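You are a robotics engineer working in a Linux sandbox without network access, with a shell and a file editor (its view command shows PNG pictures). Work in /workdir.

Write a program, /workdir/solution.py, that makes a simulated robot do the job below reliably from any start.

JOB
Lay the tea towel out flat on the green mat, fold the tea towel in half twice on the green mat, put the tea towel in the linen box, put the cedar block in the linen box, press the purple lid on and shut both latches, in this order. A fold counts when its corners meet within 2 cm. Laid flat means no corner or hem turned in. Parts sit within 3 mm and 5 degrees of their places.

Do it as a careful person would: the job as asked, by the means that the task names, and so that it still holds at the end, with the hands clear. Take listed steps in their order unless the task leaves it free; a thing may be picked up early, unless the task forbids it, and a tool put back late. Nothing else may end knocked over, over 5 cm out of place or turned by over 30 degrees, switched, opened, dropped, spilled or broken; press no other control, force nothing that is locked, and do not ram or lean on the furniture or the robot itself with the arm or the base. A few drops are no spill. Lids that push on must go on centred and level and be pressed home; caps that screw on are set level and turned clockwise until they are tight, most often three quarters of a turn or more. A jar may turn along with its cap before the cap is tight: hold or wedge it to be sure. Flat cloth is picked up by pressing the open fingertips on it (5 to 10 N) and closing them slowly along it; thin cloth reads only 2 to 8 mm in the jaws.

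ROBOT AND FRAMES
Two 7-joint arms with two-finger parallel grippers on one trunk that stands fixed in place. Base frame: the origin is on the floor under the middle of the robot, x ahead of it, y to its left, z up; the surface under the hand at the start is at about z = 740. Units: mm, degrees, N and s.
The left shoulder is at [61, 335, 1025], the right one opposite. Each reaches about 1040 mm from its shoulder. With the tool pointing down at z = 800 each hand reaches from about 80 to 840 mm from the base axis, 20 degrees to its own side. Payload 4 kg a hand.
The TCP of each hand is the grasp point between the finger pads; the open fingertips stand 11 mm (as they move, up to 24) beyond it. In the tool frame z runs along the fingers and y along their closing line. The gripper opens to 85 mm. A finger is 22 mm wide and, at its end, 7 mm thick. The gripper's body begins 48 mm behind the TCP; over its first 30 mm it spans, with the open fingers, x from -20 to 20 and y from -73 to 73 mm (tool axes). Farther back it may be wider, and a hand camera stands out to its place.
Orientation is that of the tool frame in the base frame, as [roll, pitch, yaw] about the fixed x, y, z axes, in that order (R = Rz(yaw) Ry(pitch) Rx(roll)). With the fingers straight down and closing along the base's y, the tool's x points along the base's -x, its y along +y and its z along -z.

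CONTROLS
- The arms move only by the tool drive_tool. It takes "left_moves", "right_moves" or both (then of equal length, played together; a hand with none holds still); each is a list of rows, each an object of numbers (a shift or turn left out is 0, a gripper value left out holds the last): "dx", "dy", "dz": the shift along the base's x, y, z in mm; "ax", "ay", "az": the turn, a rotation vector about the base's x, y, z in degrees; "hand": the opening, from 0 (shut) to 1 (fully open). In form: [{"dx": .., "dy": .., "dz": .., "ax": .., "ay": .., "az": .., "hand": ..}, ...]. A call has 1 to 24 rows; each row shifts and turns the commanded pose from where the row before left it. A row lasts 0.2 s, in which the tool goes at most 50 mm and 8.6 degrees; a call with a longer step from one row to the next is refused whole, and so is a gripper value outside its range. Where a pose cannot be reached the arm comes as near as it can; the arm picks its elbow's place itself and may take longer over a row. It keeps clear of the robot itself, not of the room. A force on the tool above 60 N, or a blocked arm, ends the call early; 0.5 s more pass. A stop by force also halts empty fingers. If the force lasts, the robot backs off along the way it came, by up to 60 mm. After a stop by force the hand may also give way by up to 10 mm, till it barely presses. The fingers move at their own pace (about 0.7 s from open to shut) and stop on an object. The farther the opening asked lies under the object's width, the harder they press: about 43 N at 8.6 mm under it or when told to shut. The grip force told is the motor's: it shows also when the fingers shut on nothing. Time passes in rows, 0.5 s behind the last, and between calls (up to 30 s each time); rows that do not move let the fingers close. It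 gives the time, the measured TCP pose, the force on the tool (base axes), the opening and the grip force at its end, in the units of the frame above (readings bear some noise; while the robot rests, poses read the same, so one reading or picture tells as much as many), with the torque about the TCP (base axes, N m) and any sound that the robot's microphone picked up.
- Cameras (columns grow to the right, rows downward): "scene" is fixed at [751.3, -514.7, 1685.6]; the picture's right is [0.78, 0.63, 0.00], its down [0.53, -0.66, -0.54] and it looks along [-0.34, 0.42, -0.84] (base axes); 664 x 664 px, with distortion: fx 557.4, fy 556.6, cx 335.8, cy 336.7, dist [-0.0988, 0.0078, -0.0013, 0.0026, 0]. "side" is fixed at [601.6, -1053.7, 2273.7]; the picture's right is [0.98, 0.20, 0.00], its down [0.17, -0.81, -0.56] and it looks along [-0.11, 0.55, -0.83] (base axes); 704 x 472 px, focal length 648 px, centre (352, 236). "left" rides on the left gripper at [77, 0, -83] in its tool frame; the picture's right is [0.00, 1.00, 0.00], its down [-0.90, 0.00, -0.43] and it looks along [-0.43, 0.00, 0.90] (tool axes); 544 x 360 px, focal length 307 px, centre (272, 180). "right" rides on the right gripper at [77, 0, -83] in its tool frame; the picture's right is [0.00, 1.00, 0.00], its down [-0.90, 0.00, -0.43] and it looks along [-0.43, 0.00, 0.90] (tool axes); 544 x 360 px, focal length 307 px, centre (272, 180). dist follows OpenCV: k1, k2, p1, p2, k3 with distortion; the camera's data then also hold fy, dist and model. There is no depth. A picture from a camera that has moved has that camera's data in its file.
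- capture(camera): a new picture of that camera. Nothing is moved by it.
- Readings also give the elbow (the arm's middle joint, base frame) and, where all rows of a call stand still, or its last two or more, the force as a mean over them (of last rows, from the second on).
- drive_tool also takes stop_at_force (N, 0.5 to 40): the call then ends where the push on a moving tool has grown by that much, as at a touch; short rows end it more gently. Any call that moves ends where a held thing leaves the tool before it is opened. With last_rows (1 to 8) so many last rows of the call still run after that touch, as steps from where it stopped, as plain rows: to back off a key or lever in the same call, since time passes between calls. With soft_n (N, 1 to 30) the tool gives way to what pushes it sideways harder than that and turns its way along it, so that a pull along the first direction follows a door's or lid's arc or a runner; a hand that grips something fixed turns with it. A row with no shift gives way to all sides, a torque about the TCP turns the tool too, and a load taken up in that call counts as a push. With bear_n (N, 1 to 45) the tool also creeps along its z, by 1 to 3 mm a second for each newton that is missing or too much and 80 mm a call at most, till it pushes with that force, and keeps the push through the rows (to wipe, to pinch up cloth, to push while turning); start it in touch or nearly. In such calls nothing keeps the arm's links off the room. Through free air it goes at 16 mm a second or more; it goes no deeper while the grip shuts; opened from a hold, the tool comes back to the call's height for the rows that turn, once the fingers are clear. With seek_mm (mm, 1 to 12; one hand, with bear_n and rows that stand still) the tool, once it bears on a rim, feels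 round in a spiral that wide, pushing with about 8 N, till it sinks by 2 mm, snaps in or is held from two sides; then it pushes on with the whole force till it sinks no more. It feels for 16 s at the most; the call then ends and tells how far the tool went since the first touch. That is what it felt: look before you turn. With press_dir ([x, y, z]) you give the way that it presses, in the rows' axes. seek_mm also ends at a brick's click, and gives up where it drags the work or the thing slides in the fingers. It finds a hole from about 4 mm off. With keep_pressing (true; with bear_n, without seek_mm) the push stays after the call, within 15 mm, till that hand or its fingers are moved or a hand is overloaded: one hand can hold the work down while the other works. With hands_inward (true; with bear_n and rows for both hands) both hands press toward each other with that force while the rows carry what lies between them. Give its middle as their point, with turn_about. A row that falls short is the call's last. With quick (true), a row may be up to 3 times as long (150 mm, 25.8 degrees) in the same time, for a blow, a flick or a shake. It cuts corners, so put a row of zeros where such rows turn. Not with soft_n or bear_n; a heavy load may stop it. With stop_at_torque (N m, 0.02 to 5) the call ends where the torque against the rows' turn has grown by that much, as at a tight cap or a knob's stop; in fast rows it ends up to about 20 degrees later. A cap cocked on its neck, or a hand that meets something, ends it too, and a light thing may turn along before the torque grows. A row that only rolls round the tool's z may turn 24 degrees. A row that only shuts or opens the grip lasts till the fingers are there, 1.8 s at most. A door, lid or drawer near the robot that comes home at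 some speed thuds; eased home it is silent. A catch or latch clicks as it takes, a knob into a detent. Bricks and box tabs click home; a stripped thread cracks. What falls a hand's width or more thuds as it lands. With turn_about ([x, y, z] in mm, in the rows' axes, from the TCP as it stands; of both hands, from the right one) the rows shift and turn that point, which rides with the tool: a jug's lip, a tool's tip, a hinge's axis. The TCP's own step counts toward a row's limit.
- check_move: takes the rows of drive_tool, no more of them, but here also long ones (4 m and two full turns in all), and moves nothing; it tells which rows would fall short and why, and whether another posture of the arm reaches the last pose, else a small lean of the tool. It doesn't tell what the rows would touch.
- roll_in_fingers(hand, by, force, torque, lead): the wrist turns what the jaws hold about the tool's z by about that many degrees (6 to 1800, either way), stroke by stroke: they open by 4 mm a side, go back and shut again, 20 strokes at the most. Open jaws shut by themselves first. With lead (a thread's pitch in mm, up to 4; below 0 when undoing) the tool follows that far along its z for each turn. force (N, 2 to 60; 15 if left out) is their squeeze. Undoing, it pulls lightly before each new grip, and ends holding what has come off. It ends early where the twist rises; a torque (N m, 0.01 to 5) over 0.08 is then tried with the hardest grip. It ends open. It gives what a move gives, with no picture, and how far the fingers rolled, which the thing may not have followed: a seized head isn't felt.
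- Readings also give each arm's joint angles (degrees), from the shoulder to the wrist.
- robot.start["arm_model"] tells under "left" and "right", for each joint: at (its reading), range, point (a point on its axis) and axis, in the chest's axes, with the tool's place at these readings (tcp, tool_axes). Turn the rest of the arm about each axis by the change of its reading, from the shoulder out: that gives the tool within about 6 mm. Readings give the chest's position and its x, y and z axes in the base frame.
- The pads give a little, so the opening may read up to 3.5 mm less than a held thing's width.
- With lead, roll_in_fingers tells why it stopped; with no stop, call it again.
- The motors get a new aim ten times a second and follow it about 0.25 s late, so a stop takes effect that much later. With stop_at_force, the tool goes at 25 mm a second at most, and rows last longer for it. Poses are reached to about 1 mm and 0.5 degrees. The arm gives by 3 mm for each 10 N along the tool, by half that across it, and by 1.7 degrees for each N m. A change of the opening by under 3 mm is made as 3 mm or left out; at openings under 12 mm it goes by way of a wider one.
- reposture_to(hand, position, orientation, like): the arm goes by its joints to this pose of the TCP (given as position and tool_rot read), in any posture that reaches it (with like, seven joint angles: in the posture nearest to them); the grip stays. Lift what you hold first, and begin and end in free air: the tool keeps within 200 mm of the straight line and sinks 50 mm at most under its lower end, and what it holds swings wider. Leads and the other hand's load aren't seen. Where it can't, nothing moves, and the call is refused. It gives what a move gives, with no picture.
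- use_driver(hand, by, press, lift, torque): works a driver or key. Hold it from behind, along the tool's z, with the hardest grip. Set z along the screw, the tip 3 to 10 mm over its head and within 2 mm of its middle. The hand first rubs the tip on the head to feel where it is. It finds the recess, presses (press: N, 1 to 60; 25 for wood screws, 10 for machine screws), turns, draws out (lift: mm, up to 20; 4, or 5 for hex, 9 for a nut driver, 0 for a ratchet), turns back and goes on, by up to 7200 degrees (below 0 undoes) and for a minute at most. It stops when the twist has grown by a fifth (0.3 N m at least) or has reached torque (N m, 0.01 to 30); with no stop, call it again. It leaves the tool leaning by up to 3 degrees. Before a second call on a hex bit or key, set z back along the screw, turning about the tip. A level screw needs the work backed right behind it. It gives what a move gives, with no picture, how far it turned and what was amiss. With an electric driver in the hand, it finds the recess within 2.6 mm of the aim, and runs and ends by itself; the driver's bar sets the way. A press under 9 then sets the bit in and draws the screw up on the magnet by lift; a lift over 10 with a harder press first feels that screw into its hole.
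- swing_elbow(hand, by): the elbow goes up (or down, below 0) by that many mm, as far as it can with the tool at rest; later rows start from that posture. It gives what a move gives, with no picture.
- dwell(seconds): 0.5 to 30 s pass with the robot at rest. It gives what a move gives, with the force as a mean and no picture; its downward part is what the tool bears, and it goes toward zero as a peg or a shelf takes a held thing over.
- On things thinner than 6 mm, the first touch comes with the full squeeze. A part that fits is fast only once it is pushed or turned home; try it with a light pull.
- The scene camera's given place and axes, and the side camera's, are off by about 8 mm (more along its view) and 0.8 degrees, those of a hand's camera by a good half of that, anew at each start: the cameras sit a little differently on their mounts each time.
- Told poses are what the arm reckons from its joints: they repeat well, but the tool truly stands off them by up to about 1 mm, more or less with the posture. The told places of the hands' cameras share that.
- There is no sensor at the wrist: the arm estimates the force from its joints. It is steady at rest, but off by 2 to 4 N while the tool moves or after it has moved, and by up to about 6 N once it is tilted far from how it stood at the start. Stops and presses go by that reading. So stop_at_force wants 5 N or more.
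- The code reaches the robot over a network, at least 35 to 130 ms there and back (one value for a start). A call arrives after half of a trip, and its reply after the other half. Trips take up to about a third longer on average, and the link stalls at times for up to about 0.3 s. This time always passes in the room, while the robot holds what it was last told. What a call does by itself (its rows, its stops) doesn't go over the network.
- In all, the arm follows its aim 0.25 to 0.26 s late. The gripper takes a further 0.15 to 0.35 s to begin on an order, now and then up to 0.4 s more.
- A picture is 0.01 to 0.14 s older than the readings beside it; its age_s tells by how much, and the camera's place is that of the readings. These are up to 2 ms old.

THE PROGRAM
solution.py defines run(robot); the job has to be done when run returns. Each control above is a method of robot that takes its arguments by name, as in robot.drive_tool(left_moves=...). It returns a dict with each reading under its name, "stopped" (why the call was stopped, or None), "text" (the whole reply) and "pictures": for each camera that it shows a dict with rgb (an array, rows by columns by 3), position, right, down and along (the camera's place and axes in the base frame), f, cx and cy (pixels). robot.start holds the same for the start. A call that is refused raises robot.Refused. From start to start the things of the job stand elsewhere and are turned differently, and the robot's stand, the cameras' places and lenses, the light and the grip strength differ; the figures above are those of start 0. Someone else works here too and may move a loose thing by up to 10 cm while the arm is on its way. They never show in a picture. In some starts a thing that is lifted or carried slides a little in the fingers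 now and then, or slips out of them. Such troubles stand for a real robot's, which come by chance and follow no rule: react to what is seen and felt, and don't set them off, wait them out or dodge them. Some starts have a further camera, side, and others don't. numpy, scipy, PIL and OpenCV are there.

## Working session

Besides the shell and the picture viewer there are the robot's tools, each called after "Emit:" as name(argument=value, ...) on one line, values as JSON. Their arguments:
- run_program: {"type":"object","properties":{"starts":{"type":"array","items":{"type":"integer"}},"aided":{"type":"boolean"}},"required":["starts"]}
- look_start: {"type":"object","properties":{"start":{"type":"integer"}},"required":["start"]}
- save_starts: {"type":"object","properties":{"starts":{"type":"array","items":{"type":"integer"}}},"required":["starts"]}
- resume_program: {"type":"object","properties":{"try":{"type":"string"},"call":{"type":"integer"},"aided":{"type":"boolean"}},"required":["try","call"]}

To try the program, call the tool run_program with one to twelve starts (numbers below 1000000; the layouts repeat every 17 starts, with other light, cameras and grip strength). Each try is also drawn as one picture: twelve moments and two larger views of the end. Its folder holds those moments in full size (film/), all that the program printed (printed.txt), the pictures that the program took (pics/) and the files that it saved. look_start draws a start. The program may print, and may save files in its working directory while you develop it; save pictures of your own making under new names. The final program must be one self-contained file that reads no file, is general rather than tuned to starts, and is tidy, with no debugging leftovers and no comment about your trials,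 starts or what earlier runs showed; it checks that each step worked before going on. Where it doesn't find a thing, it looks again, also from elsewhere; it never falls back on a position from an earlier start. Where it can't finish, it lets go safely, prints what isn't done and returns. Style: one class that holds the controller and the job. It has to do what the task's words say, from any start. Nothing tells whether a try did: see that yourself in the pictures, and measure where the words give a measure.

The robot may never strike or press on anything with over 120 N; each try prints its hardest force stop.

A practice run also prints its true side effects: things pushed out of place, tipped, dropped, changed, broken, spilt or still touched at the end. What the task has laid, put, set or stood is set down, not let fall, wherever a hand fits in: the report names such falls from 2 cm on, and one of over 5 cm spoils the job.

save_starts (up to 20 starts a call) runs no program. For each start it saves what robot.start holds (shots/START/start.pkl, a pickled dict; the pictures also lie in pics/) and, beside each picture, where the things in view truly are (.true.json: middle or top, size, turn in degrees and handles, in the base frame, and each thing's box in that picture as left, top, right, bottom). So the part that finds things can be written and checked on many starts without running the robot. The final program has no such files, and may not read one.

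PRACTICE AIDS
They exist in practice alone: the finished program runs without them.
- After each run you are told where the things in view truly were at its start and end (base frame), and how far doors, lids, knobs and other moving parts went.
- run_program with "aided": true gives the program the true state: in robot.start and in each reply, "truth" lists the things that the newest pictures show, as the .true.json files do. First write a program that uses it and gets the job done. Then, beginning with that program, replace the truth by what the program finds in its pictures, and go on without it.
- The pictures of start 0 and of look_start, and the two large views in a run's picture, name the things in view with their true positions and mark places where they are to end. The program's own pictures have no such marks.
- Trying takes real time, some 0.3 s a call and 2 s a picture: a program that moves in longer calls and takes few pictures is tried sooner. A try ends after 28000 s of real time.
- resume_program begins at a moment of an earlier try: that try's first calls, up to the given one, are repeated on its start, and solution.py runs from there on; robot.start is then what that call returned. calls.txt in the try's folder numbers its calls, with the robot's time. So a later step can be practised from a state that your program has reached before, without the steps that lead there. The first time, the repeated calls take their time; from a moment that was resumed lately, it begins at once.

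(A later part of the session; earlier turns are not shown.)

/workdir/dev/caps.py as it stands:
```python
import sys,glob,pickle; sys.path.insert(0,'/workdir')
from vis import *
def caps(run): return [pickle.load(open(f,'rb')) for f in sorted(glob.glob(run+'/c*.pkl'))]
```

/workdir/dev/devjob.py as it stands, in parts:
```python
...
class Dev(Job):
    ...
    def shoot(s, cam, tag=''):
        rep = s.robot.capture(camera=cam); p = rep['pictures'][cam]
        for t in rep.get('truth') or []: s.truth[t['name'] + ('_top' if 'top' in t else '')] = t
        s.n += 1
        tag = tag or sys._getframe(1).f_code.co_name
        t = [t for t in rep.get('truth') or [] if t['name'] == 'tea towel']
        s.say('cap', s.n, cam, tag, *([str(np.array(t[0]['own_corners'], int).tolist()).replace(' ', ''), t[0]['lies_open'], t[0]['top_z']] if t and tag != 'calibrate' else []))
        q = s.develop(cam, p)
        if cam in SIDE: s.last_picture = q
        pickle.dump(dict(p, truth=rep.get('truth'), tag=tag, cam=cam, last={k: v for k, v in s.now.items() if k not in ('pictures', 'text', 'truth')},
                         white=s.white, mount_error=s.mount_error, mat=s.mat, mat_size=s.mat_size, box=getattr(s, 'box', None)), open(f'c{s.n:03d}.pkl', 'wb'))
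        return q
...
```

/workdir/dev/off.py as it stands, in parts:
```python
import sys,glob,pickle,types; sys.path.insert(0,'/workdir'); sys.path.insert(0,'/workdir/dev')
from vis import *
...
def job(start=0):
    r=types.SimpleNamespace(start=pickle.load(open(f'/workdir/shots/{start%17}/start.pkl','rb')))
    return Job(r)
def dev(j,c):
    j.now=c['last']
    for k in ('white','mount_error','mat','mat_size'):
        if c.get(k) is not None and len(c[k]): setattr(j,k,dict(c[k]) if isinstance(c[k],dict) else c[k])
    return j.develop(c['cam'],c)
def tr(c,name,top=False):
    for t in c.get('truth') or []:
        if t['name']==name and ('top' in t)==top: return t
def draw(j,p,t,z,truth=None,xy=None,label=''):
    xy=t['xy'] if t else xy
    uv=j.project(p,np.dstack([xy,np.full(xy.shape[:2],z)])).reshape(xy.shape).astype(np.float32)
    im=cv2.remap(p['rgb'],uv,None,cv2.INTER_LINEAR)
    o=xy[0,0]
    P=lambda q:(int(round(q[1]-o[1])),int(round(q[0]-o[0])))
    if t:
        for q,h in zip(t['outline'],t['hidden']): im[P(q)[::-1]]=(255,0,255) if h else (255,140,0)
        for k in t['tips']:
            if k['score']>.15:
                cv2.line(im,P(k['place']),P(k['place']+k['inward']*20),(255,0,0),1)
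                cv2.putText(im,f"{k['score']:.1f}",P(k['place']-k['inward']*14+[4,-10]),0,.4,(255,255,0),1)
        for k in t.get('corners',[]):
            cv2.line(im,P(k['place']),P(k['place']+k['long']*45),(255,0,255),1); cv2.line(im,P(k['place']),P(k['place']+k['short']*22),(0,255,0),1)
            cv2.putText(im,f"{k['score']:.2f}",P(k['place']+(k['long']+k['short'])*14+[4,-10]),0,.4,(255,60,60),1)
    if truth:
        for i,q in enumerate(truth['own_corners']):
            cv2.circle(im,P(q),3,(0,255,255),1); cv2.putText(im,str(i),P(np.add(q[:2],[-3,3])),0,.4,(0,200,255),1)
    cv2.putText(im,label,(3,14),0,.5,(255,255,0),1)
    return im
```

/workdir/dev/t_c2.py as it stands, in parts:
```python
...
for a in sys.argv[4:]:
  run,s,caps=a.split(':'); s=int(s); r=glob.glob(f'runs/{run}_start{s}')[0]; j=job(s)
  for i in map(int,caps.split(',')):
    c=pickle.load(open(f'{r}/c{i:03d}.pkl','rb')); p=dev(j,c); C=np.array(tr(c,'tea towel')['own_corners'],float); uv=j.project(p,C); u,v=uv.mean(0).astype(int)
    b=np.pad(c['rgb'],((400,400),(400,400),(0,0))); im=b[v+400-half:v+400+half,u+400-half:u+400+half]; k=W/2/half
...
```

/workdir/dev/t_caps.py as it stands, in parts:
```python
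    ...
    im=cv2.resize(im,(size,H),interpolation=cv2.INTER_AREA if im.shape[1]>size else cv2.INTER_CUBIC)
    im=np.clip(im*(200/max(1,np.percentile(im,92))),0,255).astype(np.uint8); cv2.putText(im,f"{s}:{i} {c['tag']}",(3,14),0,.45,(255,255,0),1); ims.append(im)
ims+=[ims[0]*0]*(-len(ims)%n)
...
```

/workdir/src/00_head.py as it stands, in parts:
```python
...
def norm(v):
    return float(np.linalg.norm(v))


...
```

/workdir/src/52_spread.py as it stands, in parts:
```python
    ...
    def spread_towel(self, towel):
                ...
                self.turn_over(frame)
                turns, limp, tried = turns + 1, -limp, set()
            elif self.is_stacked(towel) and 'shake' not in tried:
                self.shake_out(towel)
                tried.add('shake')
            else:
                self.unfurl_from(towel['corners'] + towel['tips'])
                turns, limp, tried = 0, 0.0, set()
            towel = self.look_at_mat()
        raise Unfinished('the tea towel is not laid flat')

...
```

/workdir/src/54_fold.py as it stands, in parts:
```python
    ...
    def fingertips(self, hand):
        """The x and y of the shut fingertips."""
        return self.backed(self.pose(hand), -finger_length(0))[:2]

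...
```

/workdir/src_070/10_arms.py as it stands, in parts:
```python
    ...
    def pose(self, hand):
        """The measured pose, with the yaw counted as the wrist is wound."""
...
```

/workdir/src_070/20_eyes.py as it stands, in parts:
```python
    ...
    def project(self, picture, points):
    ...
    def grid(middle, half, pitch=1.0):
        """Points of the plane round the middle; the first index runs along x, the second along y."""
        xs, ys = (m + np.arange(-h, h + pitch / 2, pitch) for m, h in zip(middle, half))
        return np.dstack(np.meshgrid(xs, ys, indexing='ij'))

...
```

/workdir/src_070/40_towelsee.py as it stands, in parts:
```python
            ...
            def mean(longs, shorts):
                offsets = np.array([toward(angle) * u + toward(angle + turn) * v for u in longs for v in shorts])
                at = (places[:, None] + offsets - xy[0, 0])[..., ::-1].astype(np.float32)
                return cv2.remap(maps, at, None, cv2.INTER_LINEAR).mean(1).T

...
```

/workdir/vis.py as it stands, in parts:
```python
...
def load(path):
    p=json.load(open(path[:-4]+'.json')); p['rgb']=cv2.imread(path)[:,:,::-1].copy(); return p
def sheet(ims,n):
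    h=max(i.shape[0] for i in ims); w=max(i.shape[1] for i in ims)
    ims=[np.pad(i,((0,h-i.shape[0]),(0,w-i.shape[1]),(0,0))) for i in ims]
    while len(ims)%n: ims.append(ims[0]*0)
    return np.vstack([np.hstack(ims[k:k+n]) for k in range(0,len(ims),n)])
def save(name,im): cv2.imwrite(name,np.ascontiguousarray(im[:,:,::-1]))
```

```bash
cd /workdir && cat > dev/t_z.py <<'E'
import sys,re; sys.path.insert(0,'/workdir/dev')
from off import *
# zoom: t_z.py RUN size ncols start:caps
run=sys.argv[1]; size=int(sys.argv[2]); n=int(sys.argv[3]); ims=[]
for a in sys.argv[4:]:
  s,caps=a.split(':'); s=int(s); r=glob.glob(f'runs/{run}_start{s}')[0]; j=job(s)
  for i in map(int,caps.split(',')):
    c=pickle.load(open(f'{r}/c{i:03d}.pkl','rb')); p=dev(j,c); T=tr(c,'tea towel'); H=size*3//4
    if c['tag']=='look_at_mat':
        mid=np.array(T['centre'][:2]); half=105 if T['lies_open']<.4 else 160
        xy=j.grid(mid,(half,half*4/3),half*2/H); im=draw(j,p,None,748,None,xy).copy()
        for k,q in enumerate(T['own_corners'] if T else []):
            u=((np.array(q[:2])-xy[0,0])/(half*2/H))[::-1].astype(int); cv2.circle(im,tuple(map(int,u)),2,(255,0,0),-1); cv2.putText(im,str(k),(int(u[0])+3,int(u[1])),0,.35,(255,255,0),1)
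    elif c['cam'] in ('scene','side'):
        u,v=project(c,[np.add(T['centre'],[0,0,10])])[0].astype(int); b=np.pad(c['rgb'],((200,200),(200,200),(0,0))); im=b[v+200-54:v+200+54,u+200-72:u+200+72]
    else: im=c['rgb'][:,32:512]
    im=cv2.resize(im,(size,H),interpolation=cv2.INTER_AREA if im.shape[1]>size else cv2.INTER_CUBIC)
    im=np.clip(im*(220/max(1,np.percentile(im,92))),0,255).astype(np.uint8); cv2.putText(im,f"{s}:{i} {c['tag']}",(3,14),0,.45,(255,255,0),1); ims.append(im)
ims+=[ims[0]*0]*(-len(ims)%n)
save('v/a.png',sheet(ims,n))
E
python3 dev/t_z.py 071 340 4 115:33,34,67,68 117:86,87 109:44,45 113:40,41 118:31,32 114:49,50 111:33,34
```

```text
(no output)
```

View /workdir/v/a.png

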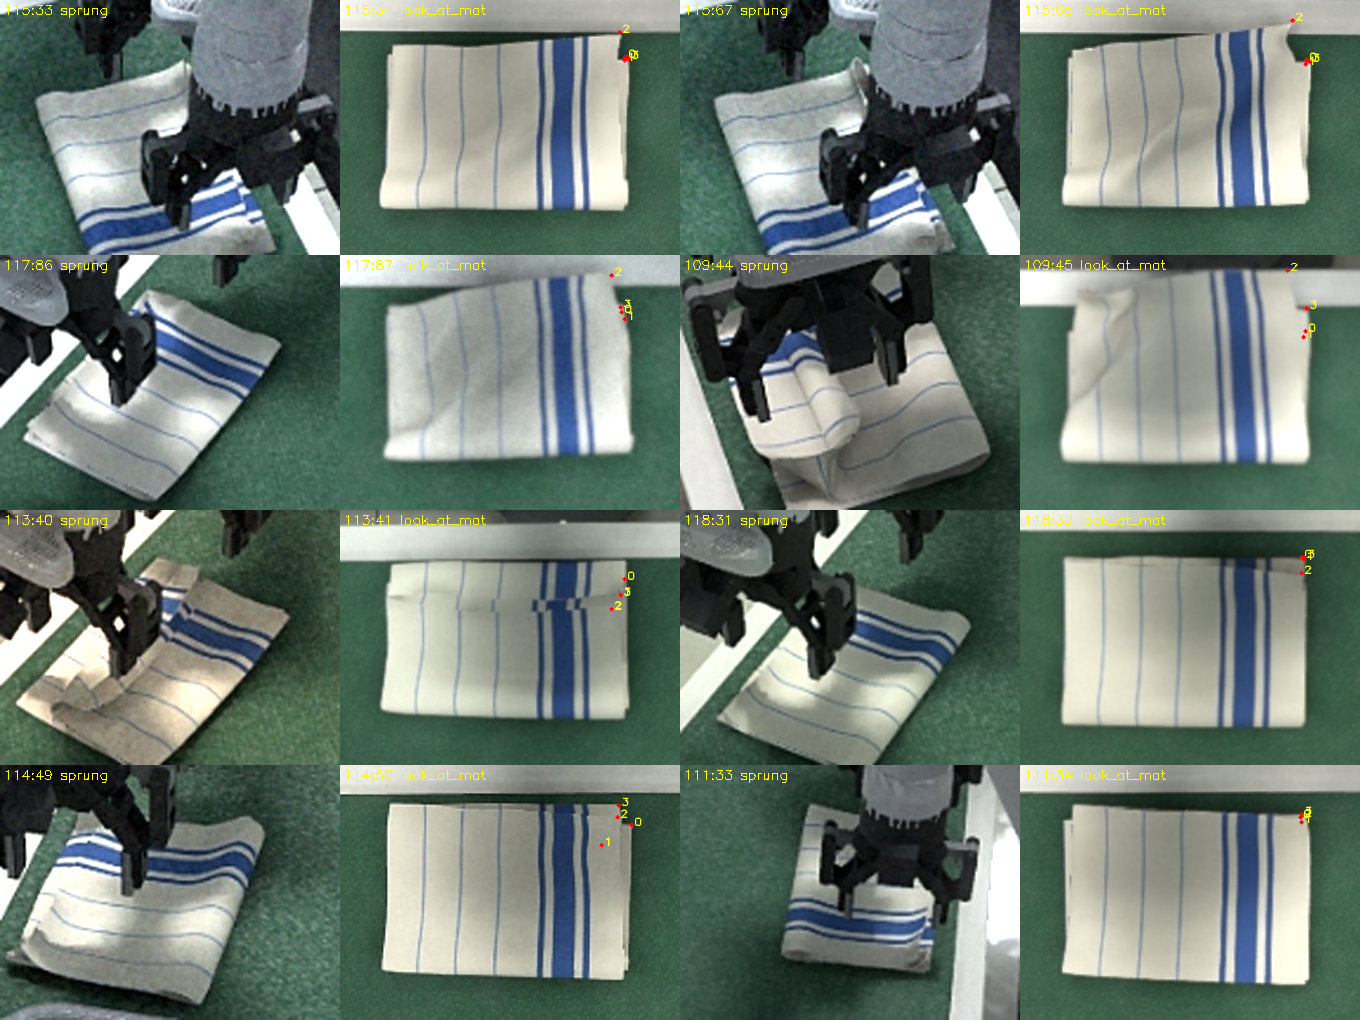

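```bash
cd /workdir && head -c 600 runs/071_start115/calls.txt; echo; grep -n "" runs/071_start115/calls.txt | awk -F: '$1>125 && $1<150' | cut -c1-200; ls runs/071_start115 | grep -v pkl; cat dev/off.py | head -40
```

```text
1 1.4 s drive_tool
2 9.5 s reposture_to
3 13.9 s drive_tool
4 14.0 s capture
5 14.0 s capture
6 16.4 s drive_tool
7 16.5 s capture
8 16.5 s capture
9 20.1 s drive_tool
10 20.1 s capture
11 20.2 s capture
12 22.9 s drive_tool
13 22.9 s capture
14 23.0 s capture
15 24.4 s drive_tool
16 29.3 s reposture_to
17 34.3 s drive_tool
18 34.4 s capture
19 35.3 s drive_tool
20 44.7 s reposture_to
21 48.8 s drive_tool
22 48.9 s capture
23 50.3 s drive_tool
24 54.2 s drive_tool
25 54.2 s capture
26 55.5 s drive_tool
27 56.4 s drive_tool
28 58.0 s drive_tool
29 60.0 s drive_tool
30 64.0 s drive_tool
31 65.0 
126:126 264.5 s capture
127:127 266.2 s drive_tool
128:128 267.4 s drive_tool
129:129 268.9 s drive_tool
130:130 271.3 s drive_tool
131:131 273.1 s drive_tool
132:132 273.1 s capture
133:133 273.2 s capture
134:134 277.2 s drive_tool
135:135 279.1 s drive_tool
136:136 280.3 s drive_tool
137:137 280.4 s capture
138:138 281.7 s drive_tool
139:139 284.9 s drive_tool
140:140 286.3 s drive_tool
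141:141 290.6 s drive_tool
142:142 290.7 s capture
143:143 292.7 s drive_tool
144:144 296.6 s drive_tool
145:145 298.8 s drive_tool
146:146 300.7 s drive_tool
147:147 309.6 s drive_tool
148:148 310.3 s drive_tool
149:149 311.1 s drive_tool
calls.txt
film
film.png
log.txt
pics
printed.txt
solution.py
import sys,glob,pickle,types; sys.path.insert(0,'/workdir'); sys.path.insert(0,'/workdir/dev')
from vis import *
from caps import caps
src=''.join(open(f).read() for f in sorted(glob.glob('/workdir/src/*.py')))
ns={}; exec(compile(src,'sol','exec'),ns); globals().update({k:v for k,v in ns.items() if not k.startswith('__')})
def job(start=0):
    r=types.SimpleNamespace(start=pickle.load(open(f'/workdir/shots/{start%17}/start.pkl','rb')))
    return Job(r)
def dev(j,c):
    j.now=c['last']
    for k in ('white','mount_error','mat','mat_size'):
        if c.get(k) is not None and len(c[k]): setattr(j,k,dict(c[k]) if isinstance(c[k],dict) else c[k])
    return j.develop(c['cam'],c)
def tr(c,name,top=False):
    for t in c.get('truth') or []:
        if t['name']==name and ('top' in t)==top: return t
def draw(j,p,t,z,truth=None,xy=None,label=''):
    xy=t['xy'] if t else xy
    uv=j.project(p,np.dstack([xy,np.full(xy.shape[:2],z)])).reshape(xy.shape).astype(np.float32)
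    im=cv2.remap(p['rgb'],uv,None,cv2.INTER_LINEAR)
    o=xy[0,0]
    P=lambda q:(int(round(q[1]-o[1])),int(round(q[0]-o[0])))
    if t:
        for q,h in zip(t['outline'],t['hidden']): im[P(q)[::-1]]=(255,0,255) if h else (255,140,0)
        for k in t['tips']:
            if k['score']>.15:
                cv2.line(im,P(k['place']),P(k['place']+k['inward']*20),(255,0,0),1)
                cv2.putText(im,f"{k['score']:.1f}",P(k['place']-k['inward']*14+[4,-10]),0,.4,(255,255,0),1)
        for k in t.get('corners',[]):
            cv2.line(im,P(k['place']),P(k['place']+k['long']*45),(255,0,255),1); cv2.line(im,P(k['place']),P(k['place']+k['short']*22),(0,255,0),1)
            cv2.putText(im,f"{k['score']:.2f}",P(k['place']+(k['long']+k['short'])*14+[4,-10]),0,.4,(255,60,60),1)
    if truth:
        for i,q in enumerate(truth['own_corners']):
            cv2.circle(im,P(q),3,(0,255,255),1); cv2.putText(im,str(i),P(np.add(q[:2],[-3,3])),0,.4,(0,200,255),1)
    cv2.putText(im,label,(3,14),0,.5,(255,255,0),1)
    return im
```

```bash
cd /workdir && cat > dev/t_iron.py <<'E'
import sys,re,ast; sys.path.insert(0,'/workdir/dev')
from off import *
for run in sys.argv[1:]:
  for d in sorted(glob.glob(f'runs/{run}_start*'),key=lambda d:int(d.split('start')[1])):
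    L=open(d+'/log.txt').read().split('\n'); s=int(d.split('start')[1])
    for k in [k for k,l in enumerate(L) if 'STEP F2 True' in l]:
        n=int([l for l in L[:k] if 'sprung' in l][-1].split()[3])
        c=pickle.load(open(f'{d}/c{n:03d}.pkl','rb')); j=job(s); p=dev(j,c); c2=pickle.load(open(f'{d}/c{n+1:03d}.pkl','rb'))
        C=np.array(tr(c,'tea towel')['own_corners']); C2=np.array(tr(c2,'tea towel')['own_corners']); top=np.argmax(C[:,2]+C[:,0]*.3)
        P=j.pose('left'); tip=j.fingertips('left'); ref=np.median(C,0)
        print(run,s,'mat',np.round(j.mat[:2]),'L',P.round(),'tip-ref',(tip-ref[:2]).round(),'topz',tr(c,'tea towel')['top_z']-743,tr(c2,'tea towel')['top_z']-743,'moved',(C2-C)[top,0],'end',(C2[top]-ref).round(),'j',[int(v) for v in c['last']['left_joint angles']][:4], 'F',c['last']['left_ft_force'][2])
E
python3 dev/t_iron.py 069 070 071 | sed 's/  */ /g; s/\. / /g; s/\.\]/]/g'
```

```text
069 83 mat [391 -20] L [297 51 824 90 -0 0] tip-ref [42 -7] topz 25.0 21.0 moved -24.0 end [-0 0 13] j [31, 30, -24, 118] F 0.4
069 84 mat [441 30] L [346 62 824 90 -0 -0] tip-ref [39 -7] topz 20.0 21.0 moved -20.0 end [-12 -4 10] j [27, 31, -20, 114] F 0.9
069 85 mat [390 -20] L [291 51 824 90 0 1] tip-ref [39 -7] topz 25.0 25.0 moved -9.0 end [ 4 2 -2] j [32, 30, -24, 118] F -2.0
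069 86 mat [440 30] L [343 61 824 90 -0 0] tip-ref [39 -6] topz 23.0 19.0 moved -15.0 end [-12 -7 12] j [22, 33, -30, 113] F 0.0
069 87 mat [440 30] L [344 60 825 90 0 0] tip-ref [35 -7] topz 24.0 19.0 moved -26.0 end [-14 1 4] j [28, 31, -20, 113] F -0.8
069 88 mat [390 -20] L [293 48 823 91 -0 0] tip-ref [ 38 -10] topz 25.0 20.0 moved -7.0 end [ 2 -2 4] j [26, 32, -33, 118] F -0.6
069 89 mat [390 30] L [294 60 824 90 0 0] tip-ref [35 -8] topz 24.0 19.0 moved -25.0 end [-14 -2 2] j [22, 32, -37, 120] F 2.4
069 91 mat [391 -20] L [296 54 824 90 -0 -0] tip-ref [40 -7] topz 23.0 16.0 moved -6.0 end [4 6 8] j [21, 33, -38, 119] F -1.0
069 92 mat [390 -19] L [297 54 824 90 0 0] tip-ref [40 -6] topz 25.0 24.0 moved -20.0 end [-14 -9 14] j [28, 30, -28, 119] F -0.7
069 93 mat [440 -20] L [346 54 823 90 -0 0] tip-ref [38 -3] topz 21.0 17.0 moved -11.0 end [-4 -1 2] j [19, 36, -35, 112] F -0.2
069 94 mat [389 -20] L [291 53 824 91 0 -0] tip-ref [39 -4] topz 26.0 18.0 moved -19.0 end [ 2 -2 6] j [24, 32, -34, 119] F 1.0
070 95 mat [391 -20] L [299 49 824 90 0 1] tip-ref [ 44 -10] topz 39.0 26.0 moved -91.0 end [-27 0 6] j [36, 29, -17, 118] F -2.4
070 96 mat [490 31] L [402 64 824 90 0 -0] tip-ref [18 -6] topz 35.0 29.0 moved -59.0 end [-30 -20 18] j [16, 37, -31, 106] F -2.5
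070 97 mat [390 31] L [298 62 824 90 -0 -0] tip-ref [42 -7] topz 23.0 17.0 moved -13.0 end [ 8 -2 11] j [30, 29, -23, 120] F 1.7
070 98 mat [390 -20] L [298 50 824 90 -0 0] tip-ref [29 -4] topz 31.0 32.0 moved -33.0 end [-20 6 -0] j [24, 33, -34, 118] F -1.3
070 99 mat [489 -20] L [400 53 824 90 0 0] tip-ref [37 -2] topz 25.0 21.0 moved -34.0 end [-33 -2 -8] j [24, 36, -21, 104] F -0.6
070 100 mat [390 -20] L [295 52 825 90 0 0] tip-ref [45 -0] topz 32.0 26.0 moved -21.0 end [-6 0 2] j [19, 34, -42, 118] F 0.5
070 102 mat [389 -21] L [298 50 824 90 -0 -0] tip-ref [43 -6] topz 25.0 19.0 moved -21.0 end [-6 -4 6] j [25, 32, -33, 118] F 0.6
070 103 mat [441 31] L [352 62 823 90 -0 -0] tip-ref [44 -9] topz 23.0 18.0 moved -14.0 end [ 2 -2 8] j [19, 35, -33, 112] F 0.9
070 105 mat [390 -20] L [301 50 825 90 -0 0] tip-ref [43 -8] topz 22.0 19.0 moved -36.0 end [5 3 8] j [24, 33, -34, 117] F -0.3
070 105 mat [390 -20] L [299 51 824 90 0 0] tip-ref [45 -6] topz 26.0 16.0 moved -33.0 end [1 0 5] j [26, 32, -31, 118] F -1.2
070 106 mat [389 31] L [301 66 824 89 -0 -0] tip-ref [40 -5] topz 23.0 16.0 moved -14.0 end [14 2 1] j [30, 29, -22, 120] F -0.5
071 107 mat [490 31] L [396 65 825 90 0 0] tip-ref [42 -2] topz 27.0 20.0 moved -17.0 end [ 4 -0 13] j [24, 35, -20, 106] F 2.2
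071 108 mat [390 -20] L [295 54 824 90 0 0] tip-ref [40 -5] topz 22.0 17.0 moved -9.0 end [ 2 -2 12] j [28, 31, -29, 119] F -4.7
071 109 mat [390 -20] L [296 56 824 90 -0 0] tip-ref [38 -4] topz 37.0 27.0 moved -101.0 end [-53 -13 6] j [25, 31, -32, 119] F -1.0
071 110 mat [439 -20] L [344 50 824 90 -0 0] tip-ref [34 -9] topz 23.0 17.0 moved -12.0 end [-8 -4 2] j [20, 35, -34, 111] F -1.1
071 111 mat [390 -20] L [294 53 825 89 0 0] tip-ref [37 -5] topz 22.0 18.0 moved -12.0 end [-6 2 2] j [22, 33, -37, 119] F -0.5
071 112 mat [390 -20] L [296 55 823 90 -0 0] tip-ref [37 -0] topz 27.0 18.0 moved -10.0 end [-6 3 6] j [24, 32, -34, 119] F 1.9
071 113 mat [489 29] L [396 59 824 90 0 0] tip-ref [15 -5] topz 32.0 23.0 moved -44.0 end [-22 1 18] j [25, 35, -19, 106] F -2.0
071 114 mat [390 30] L [297 60 825 89 -0 0] tip-ref [31 -5] topz 26.0 21.0 moved -22.0 end [-16 -0 0] j [38, 28, -14, 119] F 1.8
071 115 mat [389 -20] L [295 55 823 89 -0 0] tip-ref [37 -7] topz 23.0 25.0 moved -37.0 end [-24 -4 0] j [31, 30, -23, 119] F -1.1
071 115 mat [389 -20] L [296 54 825 89 -0 0] tip-ref [36 -5] topz 26.0 30.0 moved -9.0 end [-6 6 -3] j [25, 31, -32, 118] F 0.5
071 116 mat [490 -21] L [394 48 824 90 -1 -0] tip-ref [ 36 -11] topz 26.0 16.0 moved -4.0 end [ 2 -6 5] j [20, 38, -29, 104] F 2.0
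071 117 mat [389 -20] L [293 53 824 89 -0 1] tip-ref [39 -6] topz 26.0 20.0 moved -40.0 end [8 7 0] j [34, 29, -21, 118] F 0.0
071 117 mat [389 -20] L [294 54 825 90 -0 -0] tip-ref [39 -4] topz 21.0 29.0 moved -43.0 end [-34 -8 -6] j [31, 29, -24, 119] F 0.4
071 118 mat [440 30] L [345 65 824 90 0 -0] tip-ref [40 -6] topz 24.0 21.0 moved -8.0 end [12 -0 13] j [27, 31, -22, 114] F -0.4
```

```bash
cd /workdir && cat > dev/t_f1.py <<'E'
import sys,glob,re,ast,numpy as np
cap=lambda l: np.array(ast.literal_eval(re.search(r'\[\[.*\]\]',l).group(0)))
for run in sys.argv[1:]:
  for d in sorted(glob.glob(f'runs/{run}_start*'),key=lambda d:int(d.split('start')[1])):
    L=open(d+'/log.txt').read().split('\n')
    for k,l in enumerate(L):
        if 'STEP F1 True' in l:
            a=max(j for j in range(k) if '] frame' in L[j]); c0=cap(L[a-1]); c1=cap([l for l in L[k:] if 'look_at_mat' in l][0]); dr=cap([l for l in L[a:k] if 'drape1' in l][0])
            m=c0.mean(0); o=[int(np.argmax(sx*(c0[:,0]-m[0])/276+sy*(c0[:,1]-m[1])/394)) for sx,sy in ((-1,1),(1,1),(1,-1),(-1,-1))]
            g=np.round(ast.literal_eval(L[a][L[a].index('gaps')+5:])).astype(int); nT=sum('] KIND' in x for x in L[max([0]+[j for j in range(k) if '] train' in L[j]]):k])
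            NL,FL,FR,NR=o; ref=c1[:,1].max(); x0=c1[:,0].min()
            f=lambda i:'(%3d,%3d,%2d)'%(c1[i,0]-x0-(276 if i in(FL,FR) else 0),c1[i,1]-ref,c1[i,2]-744)
            print(run,d.split('start')[1].rjust(3),'GB'[o[2]%2],'T%d'%nT,'z',(c0[o,2]-744).tolist(),'g',g.tolist(),'hang z',(dr[o,2]-dr[:,2].min()).tolist(),'near top/bot',f(NL),f(NR),'far',f(FL),f(FR),'=>',int(np.linalg.norm(c1[NL]-c1[NR])),int(np.linalg.norm(c1[FL]-c1[FR])))
E
python3 dev/t_f1.py 069 070 071 | sed 's/, /,/g'
```

```text
069  83 G T3 z [0,6,14,0] g [0,0,2,2] hang z [0,4,2,2] near top/bot (  0, 0,1) (  2,-3,0) far ( -2,-3,9) (  2,-4,0) => 3 9
069  84 G T2 z [1,13,6,0] g [2,2,2,4] hang z [1,4,0,1] near top/bot (  0, 0,3) (  5,-3,1) far ( -7,-6,18) (  5,-6,2) => 6 20
069  85 B T2 z [0,0,9,0] g [1,1,0,0] hang z [1,0,2,2] near top/bot (  5,-1,6) (  0,-3,5) far (  3, 0,6) (  1,-4,4) => 5 4
069  86 G T1 z [0,11,5,1] g [2,1,0,1] hang z [2,3,0,0] near top/bot (  0, 0,2) (  3,-1,0) far ( -4,-2,15) (  3,-4,6) => 3 11
069  87 G T3 z [4,0,8,1] g [1,2,2,0] hang z [1,6,3,0] near top/bot (  0, 0,5) (  2,-2,0) far (  0,-4,5) (  3,-2,4) => 5 3
069  88 G T1 z [0,2,15,2] g [1,2,4,0] hang z [1,1,1,0] near top/bot (  1,-2,2) (  0,-4,0) far ( -8, 0,3) (  1,-4,2) => 3 9
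069  89 G T1 z [2,0,8,0] g [3,1,2,2] hang z [3,0,3,1] near top/bot (  0, 0,2) (  4, 0,0) far (  0, 0,1) (  4,-7,0) => 4 8
069  90 B T2 z [9,2,14,0] g [4,0,2,2] hang z [7,0,4,4] near top/bot (  9,-5,11) (  0,-7,1) far (  2, 0,7) (-19,-21,0) => 13 30
069  91 G T1 z [1,10,3,0] g [3,2,2,3] hang z [6,3,0,4] near top/bot (  0,-1,4) (  4, 0,0) far ( -4,-1,12) (  5,-2,0) => 5 15
069  92 G T1 z [0,17,10,2] g [1,4,0,1] hang z [0,5,2,1] near top/bot (  0, 0,2) (  3,-1,0) far (-15,-7,20) (  4,-7,6) => 3 23
069  93 G T1 z [0,0,7,0] g [2,3,1,1] hang z [2,3,2,0] near top/bot (  0,-1,1) (  2, 0,0) far ( -2,-2,6) (  2,-6,6) => 2 5
069  94 G T1 z [0,0,9,0] g [1,3,1,1] hang z [0,4,0,0] near top/bot (  0, 0,1) (  2,-3,0) far ( -1,-3,1) (  1,-4,0) => 3 2
070  95 G T1 z [0,4,8,10] g [1,1,1,2] hang z [2,1,0,6] near top/bot (  0,-1,4) (  2, 0,0) far ( -5, 0,15) (  2,-1,4) => 4 13
070  96 G T1 z [7,6,9,0] g [1,2,1,2] hang z [2,2,2,0] near top/bot (  0,-2,6) (  2,-2,0) far ( -6, 0,7) (  3,-6,0) => 6 12
070  97 G T1 z [1,14,13,0] g [1,0,2,0] hang z [0,3,0,0] near top/bot (  0, 0,2) (  1, 0,0) far ( -4,-3,5) (  0,-5,0) => 2 6
070  98 G T1 z [5,0,10,10] g [2,1,0,1] hang z [0,0,0,3] near top/bot (  0, 0,6) (  2,-1,0) far ( -4,-1,2) (  2,-5,0) => 6 7
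070  99 B T2 z [8,3,2,8] g [2,1,1,0] hang z [3,3,0,2] near top/bot (  4, 0,13) (  0,-2,0) far (  1,-1,5) ( -2,-2,2) => 13 4
070 100 B T1 z [0,8,0,0] g [1,2,2,1] hang z [4,0,6,4] near top/bot (  9,-2,0) (  0,-11,3) far (  3, 0,15) (  1,-4,7) => 13 9
070 102 G T1 z [0,15,12,0] g [0,1,0,1] hang z [1,1,0,2] near top/bot (  0, 0,2) (  4,-1,0) far ( -3,-3,9) (  5,-7,0) => 4 12
070 103 G T1 z [1,11,14,3] g [1,1,2,1] hang z [2,1,0,2] near top/bot (  0,-1,2) (  4,-1,0) far ( -5, 0,13) (  2,-3,3) => 4 12
070 104 B T5 z [10,5,11,8] g [1,0,1,1] hang z [0,3,0,2] near top/bot (  4, 0,7) (  0,-3,3) far (  2,-1,7) (  0,-3,0) => 6 7
070 105 G T1 z [1,1,7,1] g [0,0,1,1] hang z [0,1,1,3] near top/bot (  0, 0,3) (  6,-2,0) far ( -3,-1,5) (  4,-7,0) => 7 10
070 105 G T3 z [8,12,10,6] g [1,2,0,2] hang z [1,1,0,6] near top/bot (  0, 0,10) (  4,-3,6) far ( -6,-2,17) (  3,-2,0) => 6 19
070 106 G T1 z [0,0,3,12] g [1,2,1,1] hang z [3,0,2,6] near top/bot (  0, 0,2) (  6, 0,0) far (  2,-1,5) (  5,-6,5) => 6 5
071 107 G T3 z [0,15,15,0] g [1,1,2,2] hang z [0,2,1,3] near top/bot (  0, 0,2) (  4,-2,1) far ( -3,-3,7) (  3,-7,0) => 4 10
071 108 G T1 z [0,11,16,1] g [1,1,4,0] hang z [3,4,1,0] near top/bot (  0, 0,2) (  2, 0,0) far ( -2,-2,7) (  2, 0,0) => 2 8
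071 109 G T3 z [0,17,14,6] g [2,3,2,4] hang z [0,1,1,1] near top/bot (  0, 0,1) (  7,-3,0) far ( -7,-7,20) (  6,-10,0) => 7 24
071 109 B T5 z [0,7,16,0] g [4,0,2,4] hang z [1,2,0,0] near top/bot ( 16, 0,2) (  0,-1,3) far ( 16,-15,6) (  0,-2,5) => 16 20
071 110 G T1 z [0,0,4,1] g [0,3,1,1] hang z [0,4,1,0] near top/bot (  0, 0,2) (  1,-3,0) far ( -1,-7,5) (  1,-4,4) => 3 3
071 111 G T1 z [2,0,8,3] g [1,3,0,0] hang z [0,1,1,0] near top/bot (  0, 0,2) (  4,-2,0) far ( -1,-4,1) (  3,-7,0) => 4 5
071 112 G T1 z [0,0,2,5] g [2,1,2,1] hang z [4,2,3,0] near top/bot (  0,-2,1) (  5,-2,0) far (  0, 0,6) (  4,-4,5) => 5 5
071 113 G T3 z [0,14,2,4] g [0,1,1,1] hang z [0,3,4,3] near top/bot (  0, 0,0) (  5,-4,0) far ( -6,-4,17) (  5,-9,0) => 6 20
071 114 G T5 z [0,14,0,0] g [1,2,2,2] hang z [0,1,6,13] near top/bot (  0, 0,3) ( 17,-23,7) far ( -2,-4,5) (  1,-11,3) => 28 7
071 115 G T1 z [1,0,0,11] g [1,4,1,2] hang z [2,2,0,5] near top/bot (  0, 0,3) (  6,-1,0) far (  0,-6,1) (  6,-7,0) => 6 6
071 115 G T3 z [0,0,7,8] g [0,3,2,2] hang z [0,9,2,4] near top/bot (  0, 0,1) (  4,-2,0) far ( -2,-9,5) (  4,-9,4) => 4 6
071 116 G T1 z [0,0,7,1] g [0,1,1,2] hang z [3,2,0,1] near top/bot (  0, 0,1) (  3,-1,0) far (  2,-2,0) (  3,-8,0) => 3 6
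071 117 G T5 z [0,3,0,0] g [4,2,2,2] hang z [3,0,2,3] near top/bot (  0, 0,1) (  1,-1,0) far ( -6, 0,6) (  2,-5,5) => 1 9
071 117 G T1 z [0,14,0,0] g [2,2,2,1] hang z [3,2,1,0] near top/bot (  0,-1,0) (  6, 0,0) far ( -6,-2,16) (  5,-1,7) => 6 14
071 118 G T1 z [0,0,15,0] g [1,2,0,0] hang z [2,2,1,0] near top/bot (  0, 0,1) (  3,-1,0) far (  0,-3,2) (  4,-3,0) => 3 4
```

```bash
cd /workdir && cat > dev/t_fr.py <<'E'
import sys,glob,re,ast,numpy as np
cap=lambda l: np.array(ast.literal_eval(re.search(r'\[\[.*\]\]',l).group(0)))
for run in sys.argv[1:]:
  for d in sorted(glob.glob(f'runs/{run}_start*'),key=lambda d:int(d.split('start')[1])):
    L=open(d+'/log.txt').read().split('\n'); out=[]
    for k,l in enumerate(L):
        if '] train' in l: out.append('U')
        if '] KIND' in l: out.append('T')
        if '] IRON' in l: out.append('i')
        if '] PULL' in l: out.append('P')
        if 'STEP FLAT' in l: out.append('FLAT')
        if '] frame' in l and 'gaps' in l and out[-1:]!=['U']:
            sh=float(re.search(r'share ([\d.]+)',l).group(1)); de=float(re.search(r'dent ([-\d.]+)',l).group(1)); la=float(re.search(r'lack ([-\d.]+)',l).group(1))
            g=ast.literal_eval(l[l.index('gaps')+5:]); n=L[k-1].split()[3]
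            out.append('#%s(s%.1f d%d l%d g%d o%s)'%(n,sh,de,la,max(g),L[k-1].split()[-2]))
    print(run,d.split('start')[1],*out)
E
python3 dev/t_fr.py 071 | grep -E " (109|113|114|115|117|111|116) " | cut -c1-700
```

```text
071 109 U T #20(s102.5 d4 l2 g6 o1.0) i #21(s102.1 d2 l6 g4 o1.0) T #27(s102.5 d5 l0 g4 o1.0) T #31(s101.8 d5 l8 g8 o1.0) i #32(s101.7 d3 l10 g3 o1.0) P #33(s103.7 d2 l-2 g4 o1.0) FLAT U T #57(s97.6 d8 l32 g6 o1.0) i #58(s97.7 d7 l34 g6 o1.0) i #59(s98.2 d8 l30 g5 o1.0) T #63(s101.6 d4 l1 g5 o1.0) i #64(s102.0 d2 l4 g3 o1.0) T #68(s103.7 d4 l-1 g5 o1.0) i #69(s103.6 d3 l0 g5 o1.0) T #73(s101.7 d4 l14 g4 o1.0) T #77(s103.5 d4 l1 g4 o1.0) FLAT U
071 111 U T #21(s101.1 d5 l10 g3 o1.0) P #22(s102.4 d2 l3 g3 o1.0) FLAT
071 113 U T #21(s88.3 d30 l33 g12 o0.9) T #25(s101.3 d6 l5 g1 o1.0) T #29(s101.5 d5 l6 g1 o1.0) FLAT U U T #61(s96.7 d17 l17 g5 o0.9) i #62(s96.8 d17 l16 g2 o0.9) T #66(s101.7 d2 l2 g2 o1.0) T #70(s99.8 d7 l3 g6 o1.0) i #71(s99.9 d8 l3 g6 o1.0) T #75(s100.3 d4 l9 g5 o1.0) i #76(s100.9 d4 l5 g3 o1.0) T #80(s101.9 d8 l5 g2 o1.0) P #81(s102.5 d7 l3 g1 o1.0)
071 114 U T #21(s100.2 d4 l4 g3 o1.0) P #22(s99.9 d6 l8 g3 o1.0) T #26(s99.8 d6 l3 g1 o1.0) T #30(s87.8 d7 l50 g3 o0.9) T #34(s100.3 d2 l30 g3 o1.0) T #38(s101.4 d1 l2 g2 o1.0) FLAT
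071 115 U T #21(s101.5 d9 l1 g13 o1.0) i #22(s101.6 d2 l6 g3 o1.0) FLAT U T #46(s95.7 d25 l14 g10 o0.9) T #50(s101.6 d4 l6 g6 o1.0) i #51(s102.1 d10 l0 g13 o1.0) T #55(s101.0 d5 l7 g5 o1.0) i #56(s101.0 d5 l7 g3 o1.0) FLAT U
071 116 U T #21(s101.6 d7 l1 g3 o1.0) P #22(s102.7 d1 l-1 g1 o1.0) FLAT
071 117 U T #21(s100.7 d11 l2 g7 o1.0) i #22(s100.9 d12 l5 g4 o1.0) i #23(s101.0 d12 l4 g4 o1.0) T #28(s101.9 d10 l7 g3 o1.0) T #32(s101.9 d14 l-2 g7 o1.0) i #33(s101.9 d13 l2 g4 o1.0) T #37(s103.4 d2 l0 g2 o1.0) T #41(s103.0 d4 l2 g5 o1.0) i #42(s102.9 d4 l3 g4 o1.0) FLAT U T #73(s99.4 d8 l19 g3 o1.0) P #74(s101.6 d3 l4 g4 o1.0) i #75(s101.9 d2 l8 g2 o1.0) FLAT
```

```bash
cd /workdir && python3 dev/t_caps.py 071 340 4 114:17,21,22,30 117:21,23,28,33 113:17,21,61,70; grep -E "frame|PULL" runs/071_start114/log.txt | head -5 | cut -c1-170
```

```text
[142s 495r] frame [[364.0, 244.0], [554.0, 206.0], [551.0, -133.0], [340.0, -150.0]] dent 16.7 lack 80.6 bare [3.2, 0.0, 0.0, 3.6] share 73.7 gaps [3.5, 13.4, 5.1, 2.2]
[178s 576r] frame [[231.0, 213.0], [504.0, 221.0], [516.0, -170.0], [246.0, -184.0]] dent 4.0 lack 4.6 bare [0.0, 3.6, 3.6, 3.7] share 100.2 gaps [3.7, 0.0, 1.6, 1.1]
[178s 576r] PULL 1 [114.5, 103.5] [120.5, -120.0] [33.0, 0.9] [27.0, -0.6]
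[194s 600r] frame [[237.0, 201.0], [503.0, 223.0], [549.0, -167.0], [271.0, -189.0]] dent 6.9 lack 8.1 bare [3.1, 3.7, 0.0, 2.8] share 99.9 gaps [0.5, 0.0, 3.1, 1.0]
[225s 679r] frame [[243.0, 227.0], [518.0, 225.0], [515.0, -165.0], [243.0, -169.0]] dent 6.8 lack 3.5 bare [3.8, 3.9, 4.1, 4.1] share 99.8 gaps [1.0, 1.6, 0.5, 0.5]
```

View /workdir/v/a.png

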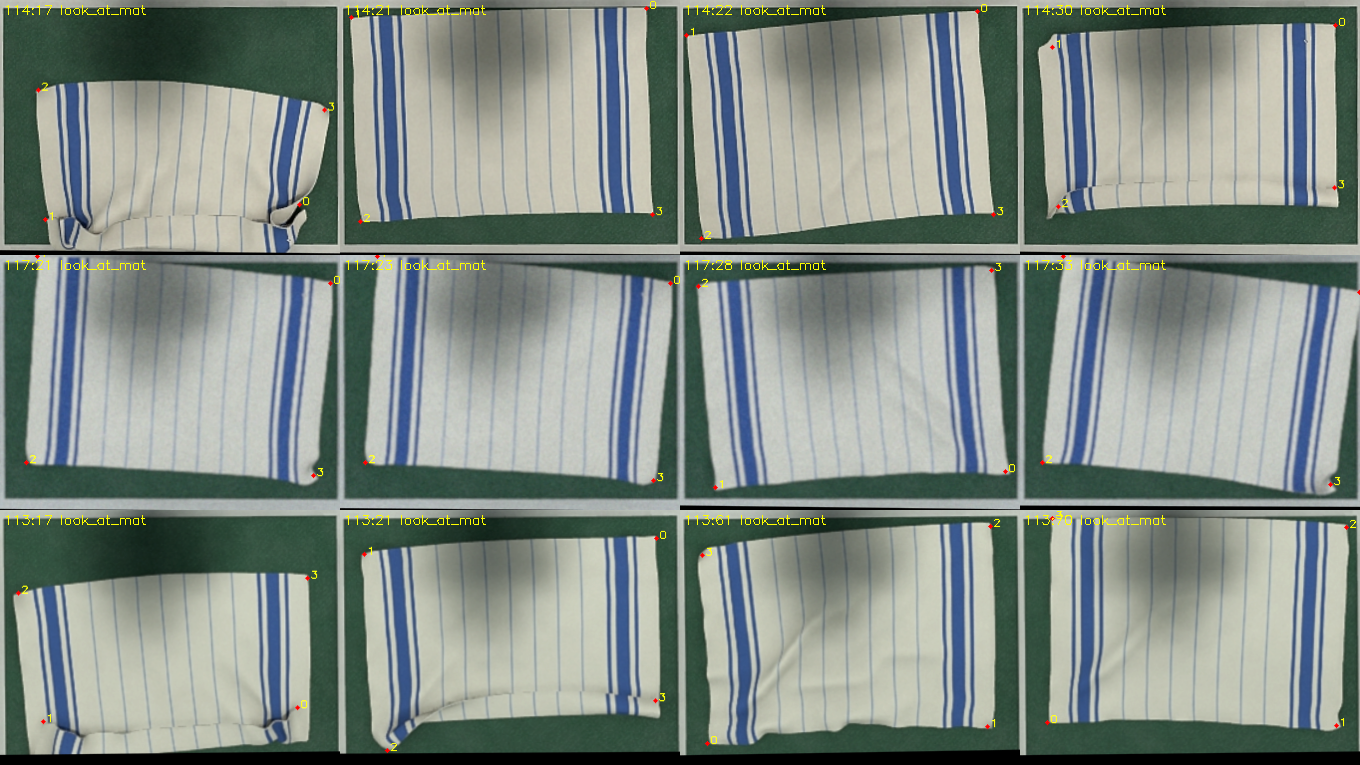

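```bash
cd /workdir && cat > dev/t_pull.py <<'E'
import sys,glob,re,ast,numpy as np
cap=lambda l: np.array(ast.literal_eval(re.search(r'\[\[.*\]\]',l).group(0)))
for run in sys.argv[1:]:
  for d in sorted(glob.glob(f'runs/{run}_start*'),key=lambda d:int(d.split('start')[1])):
    L=open(d+'/log.txt').read().split('\n')
    for k,l in enumerate(L):
        if '] PULL' in l:
            c0=cap([x for x in L[:k] if 'look_at_mat' in x][-1]); c1=cap([x for x in L[k:] if 'look_at_mat' in x][0]); m=c0.mean(0)
            o=[int(np.argmax(sx*(c0[:,0]-m[0])/276+sy*(c0[:,1]-m[1])/394)) for sx,sy in ((-1,1),(1,1),(1,-1),(-1,-1))]
            a=[ast.literal_eval(x) for x in re.findall(r'\[[-\d., ]+\]',l[12:])]; way=int(l.split()[3])
            t=[x for x in L[k:k+6] if 'pressed' in x or 'pulled' in x]
            z=[re.findall(r'z=([\d.]+) F=\[[^,]*,[^,]*,([-\d.]+)',x) for x in t]; P=re.findall(r'[LR] (\[[^]]*\])',t[0])
            print(run,d.split('start')[1],way,'want',np.round(a[2:]).astype(int).tolist(),'got',(c1-c0)[[o[1],o[2]] if way>0 else [o[0],o[3]],:2].tolist(),'lean',[ast.literal_eval(p)[4] for p in P],'z,F',[[(round(float(p)-767,1),float(f)) for p,f in q] for q in z])
E
python3 dev/t_pull.py 069 070 071 | sed 's/, /,/g'
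```

```text
069 84 -1 want [[-21,0],[-6,0]] got [[-8,-1],[0,1]] lean [0,0] z,F [[(3.9,0.8),(1.6,2.7)],[(1.3,4.7),(1.3,6.6)]]
069 85 1 want [[17,1],[18,-1]] got [[26,-16],[13,-1]] lean [0,0] z,F [[(1.3,5.1),(0.9,4.7)],[(1.3,3.8),(0.7,5.6)]]
069 90 -1 want [[-6,1],[-20,-1]] got [[-3,1],[-18,1]] lean [0,0] z,F [[(3.0,1.2),(1.5,6.5)],[(1.6,5.0),(1.3,6.4)]]
069 91 1 want [[18,0],[31,0]] got [[1,1],[25,-1]] lean [0,0] z,F [[(4.2,2.7),(2.0,1.5)],[(-0.2,2.4),(1.3,6.1)]]
070 98 1 want [[12,-2],[17,-3]] got [[6,-1],[1,0]] lean [0,0] z,F [[(1.4,5.1),(4.3,0.9)],[(1.3,6.3),(1.3,3.9)]]
070 98 1 want [[12,6],[13,-6]] got [[6,2],[7,-1]] lean [0,0] z,F [[(1.3,6.1),(2.3,1.1)],[(1.4,6.7),(1.4,6.0)]]
070 99 1 want [[18,2],[10,-2]] got [[14,-1],[2,-2]] lean [0,0] z,F [[(1.7,4.6),(1.3,3.2)],[(1.8,5.2),(1.3,3.9)]]
070 105 1 want [[13,0],[10,0]] got [[11,-2],[6,-2]] lean [0,0] z,F [[(1.3,4.5),(2.0,1.7)],[(1.5,5.3),(1.3,5.3)]]
070 106 1 want [[33,1],[25,-1]] got [[19,1],[17,-2]] lean [0,0] z,F [[(2.2,2.1),(0.9,3.7)],[(1.2,5.0),(1.0,5.5)]]
071 107 -1 want [[-16,0],[-14,0]] got [[-13,-1],[-6,-1]] lean [0,0] z,F [[(1.4,2.0),(1.5,5.0)],[(1.3,4.9),(1.5,5.4)]]
071 109 -1 want [[-4,0],[-18,0]] got [[-1,0],[-16,1]] lean [0,0] z,F [[(1.5,5.9),(1.2,6.0)],[(1.6,3.9),(1.3,6.4)]]
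071 111 1 want [[18,6],[17,-6]] got [[21,3],[12,-5]] lean [0,0] z,F [[(1.7,2.9),(1.8,5.2)],[(1.5,4.2),(1.9,6.7)]]
071 112 -1 want [[-7,1],[-20,-1]] got [[0,0],[0,0]] lean [0,0] z,F [[(4.8,2.5),(4.1,1.7)],[(2.9,0.8),(0.6,1.7)]]
071 113 -1 want [[-14,-2],[-6,-2]] got [[-12,-2],[-3,-2]] lean [0,0] z,F [[(0.2,5.8),(1.7,4.2)],[(0.1,4.6),(1.7,4.6)]]
071 114 1 want [[33,1],[27,-1]] got [[0,1],[23,1]] lean [0,0] z,F [[(4.9,2.7),(1.3,5.3)],[(0.6,1.3),(1.1,4.5)]]
071 116 1 want [[35,1],[16,-1]] got [[34,3],[1,-4]] lean [0,0] z,F [[(1.6,2.9),(3.9,3.4)],[(1.4,5.5),(1.6,4.8)]]
071 117 1 want [[12,6],[20,-14]] got [[6,2],[4,-21]] lean [0,0] z,F [[(1.4,4.7),(1.4,5.1)],[(1.6,3.9),(1.2,6.8)]]
```

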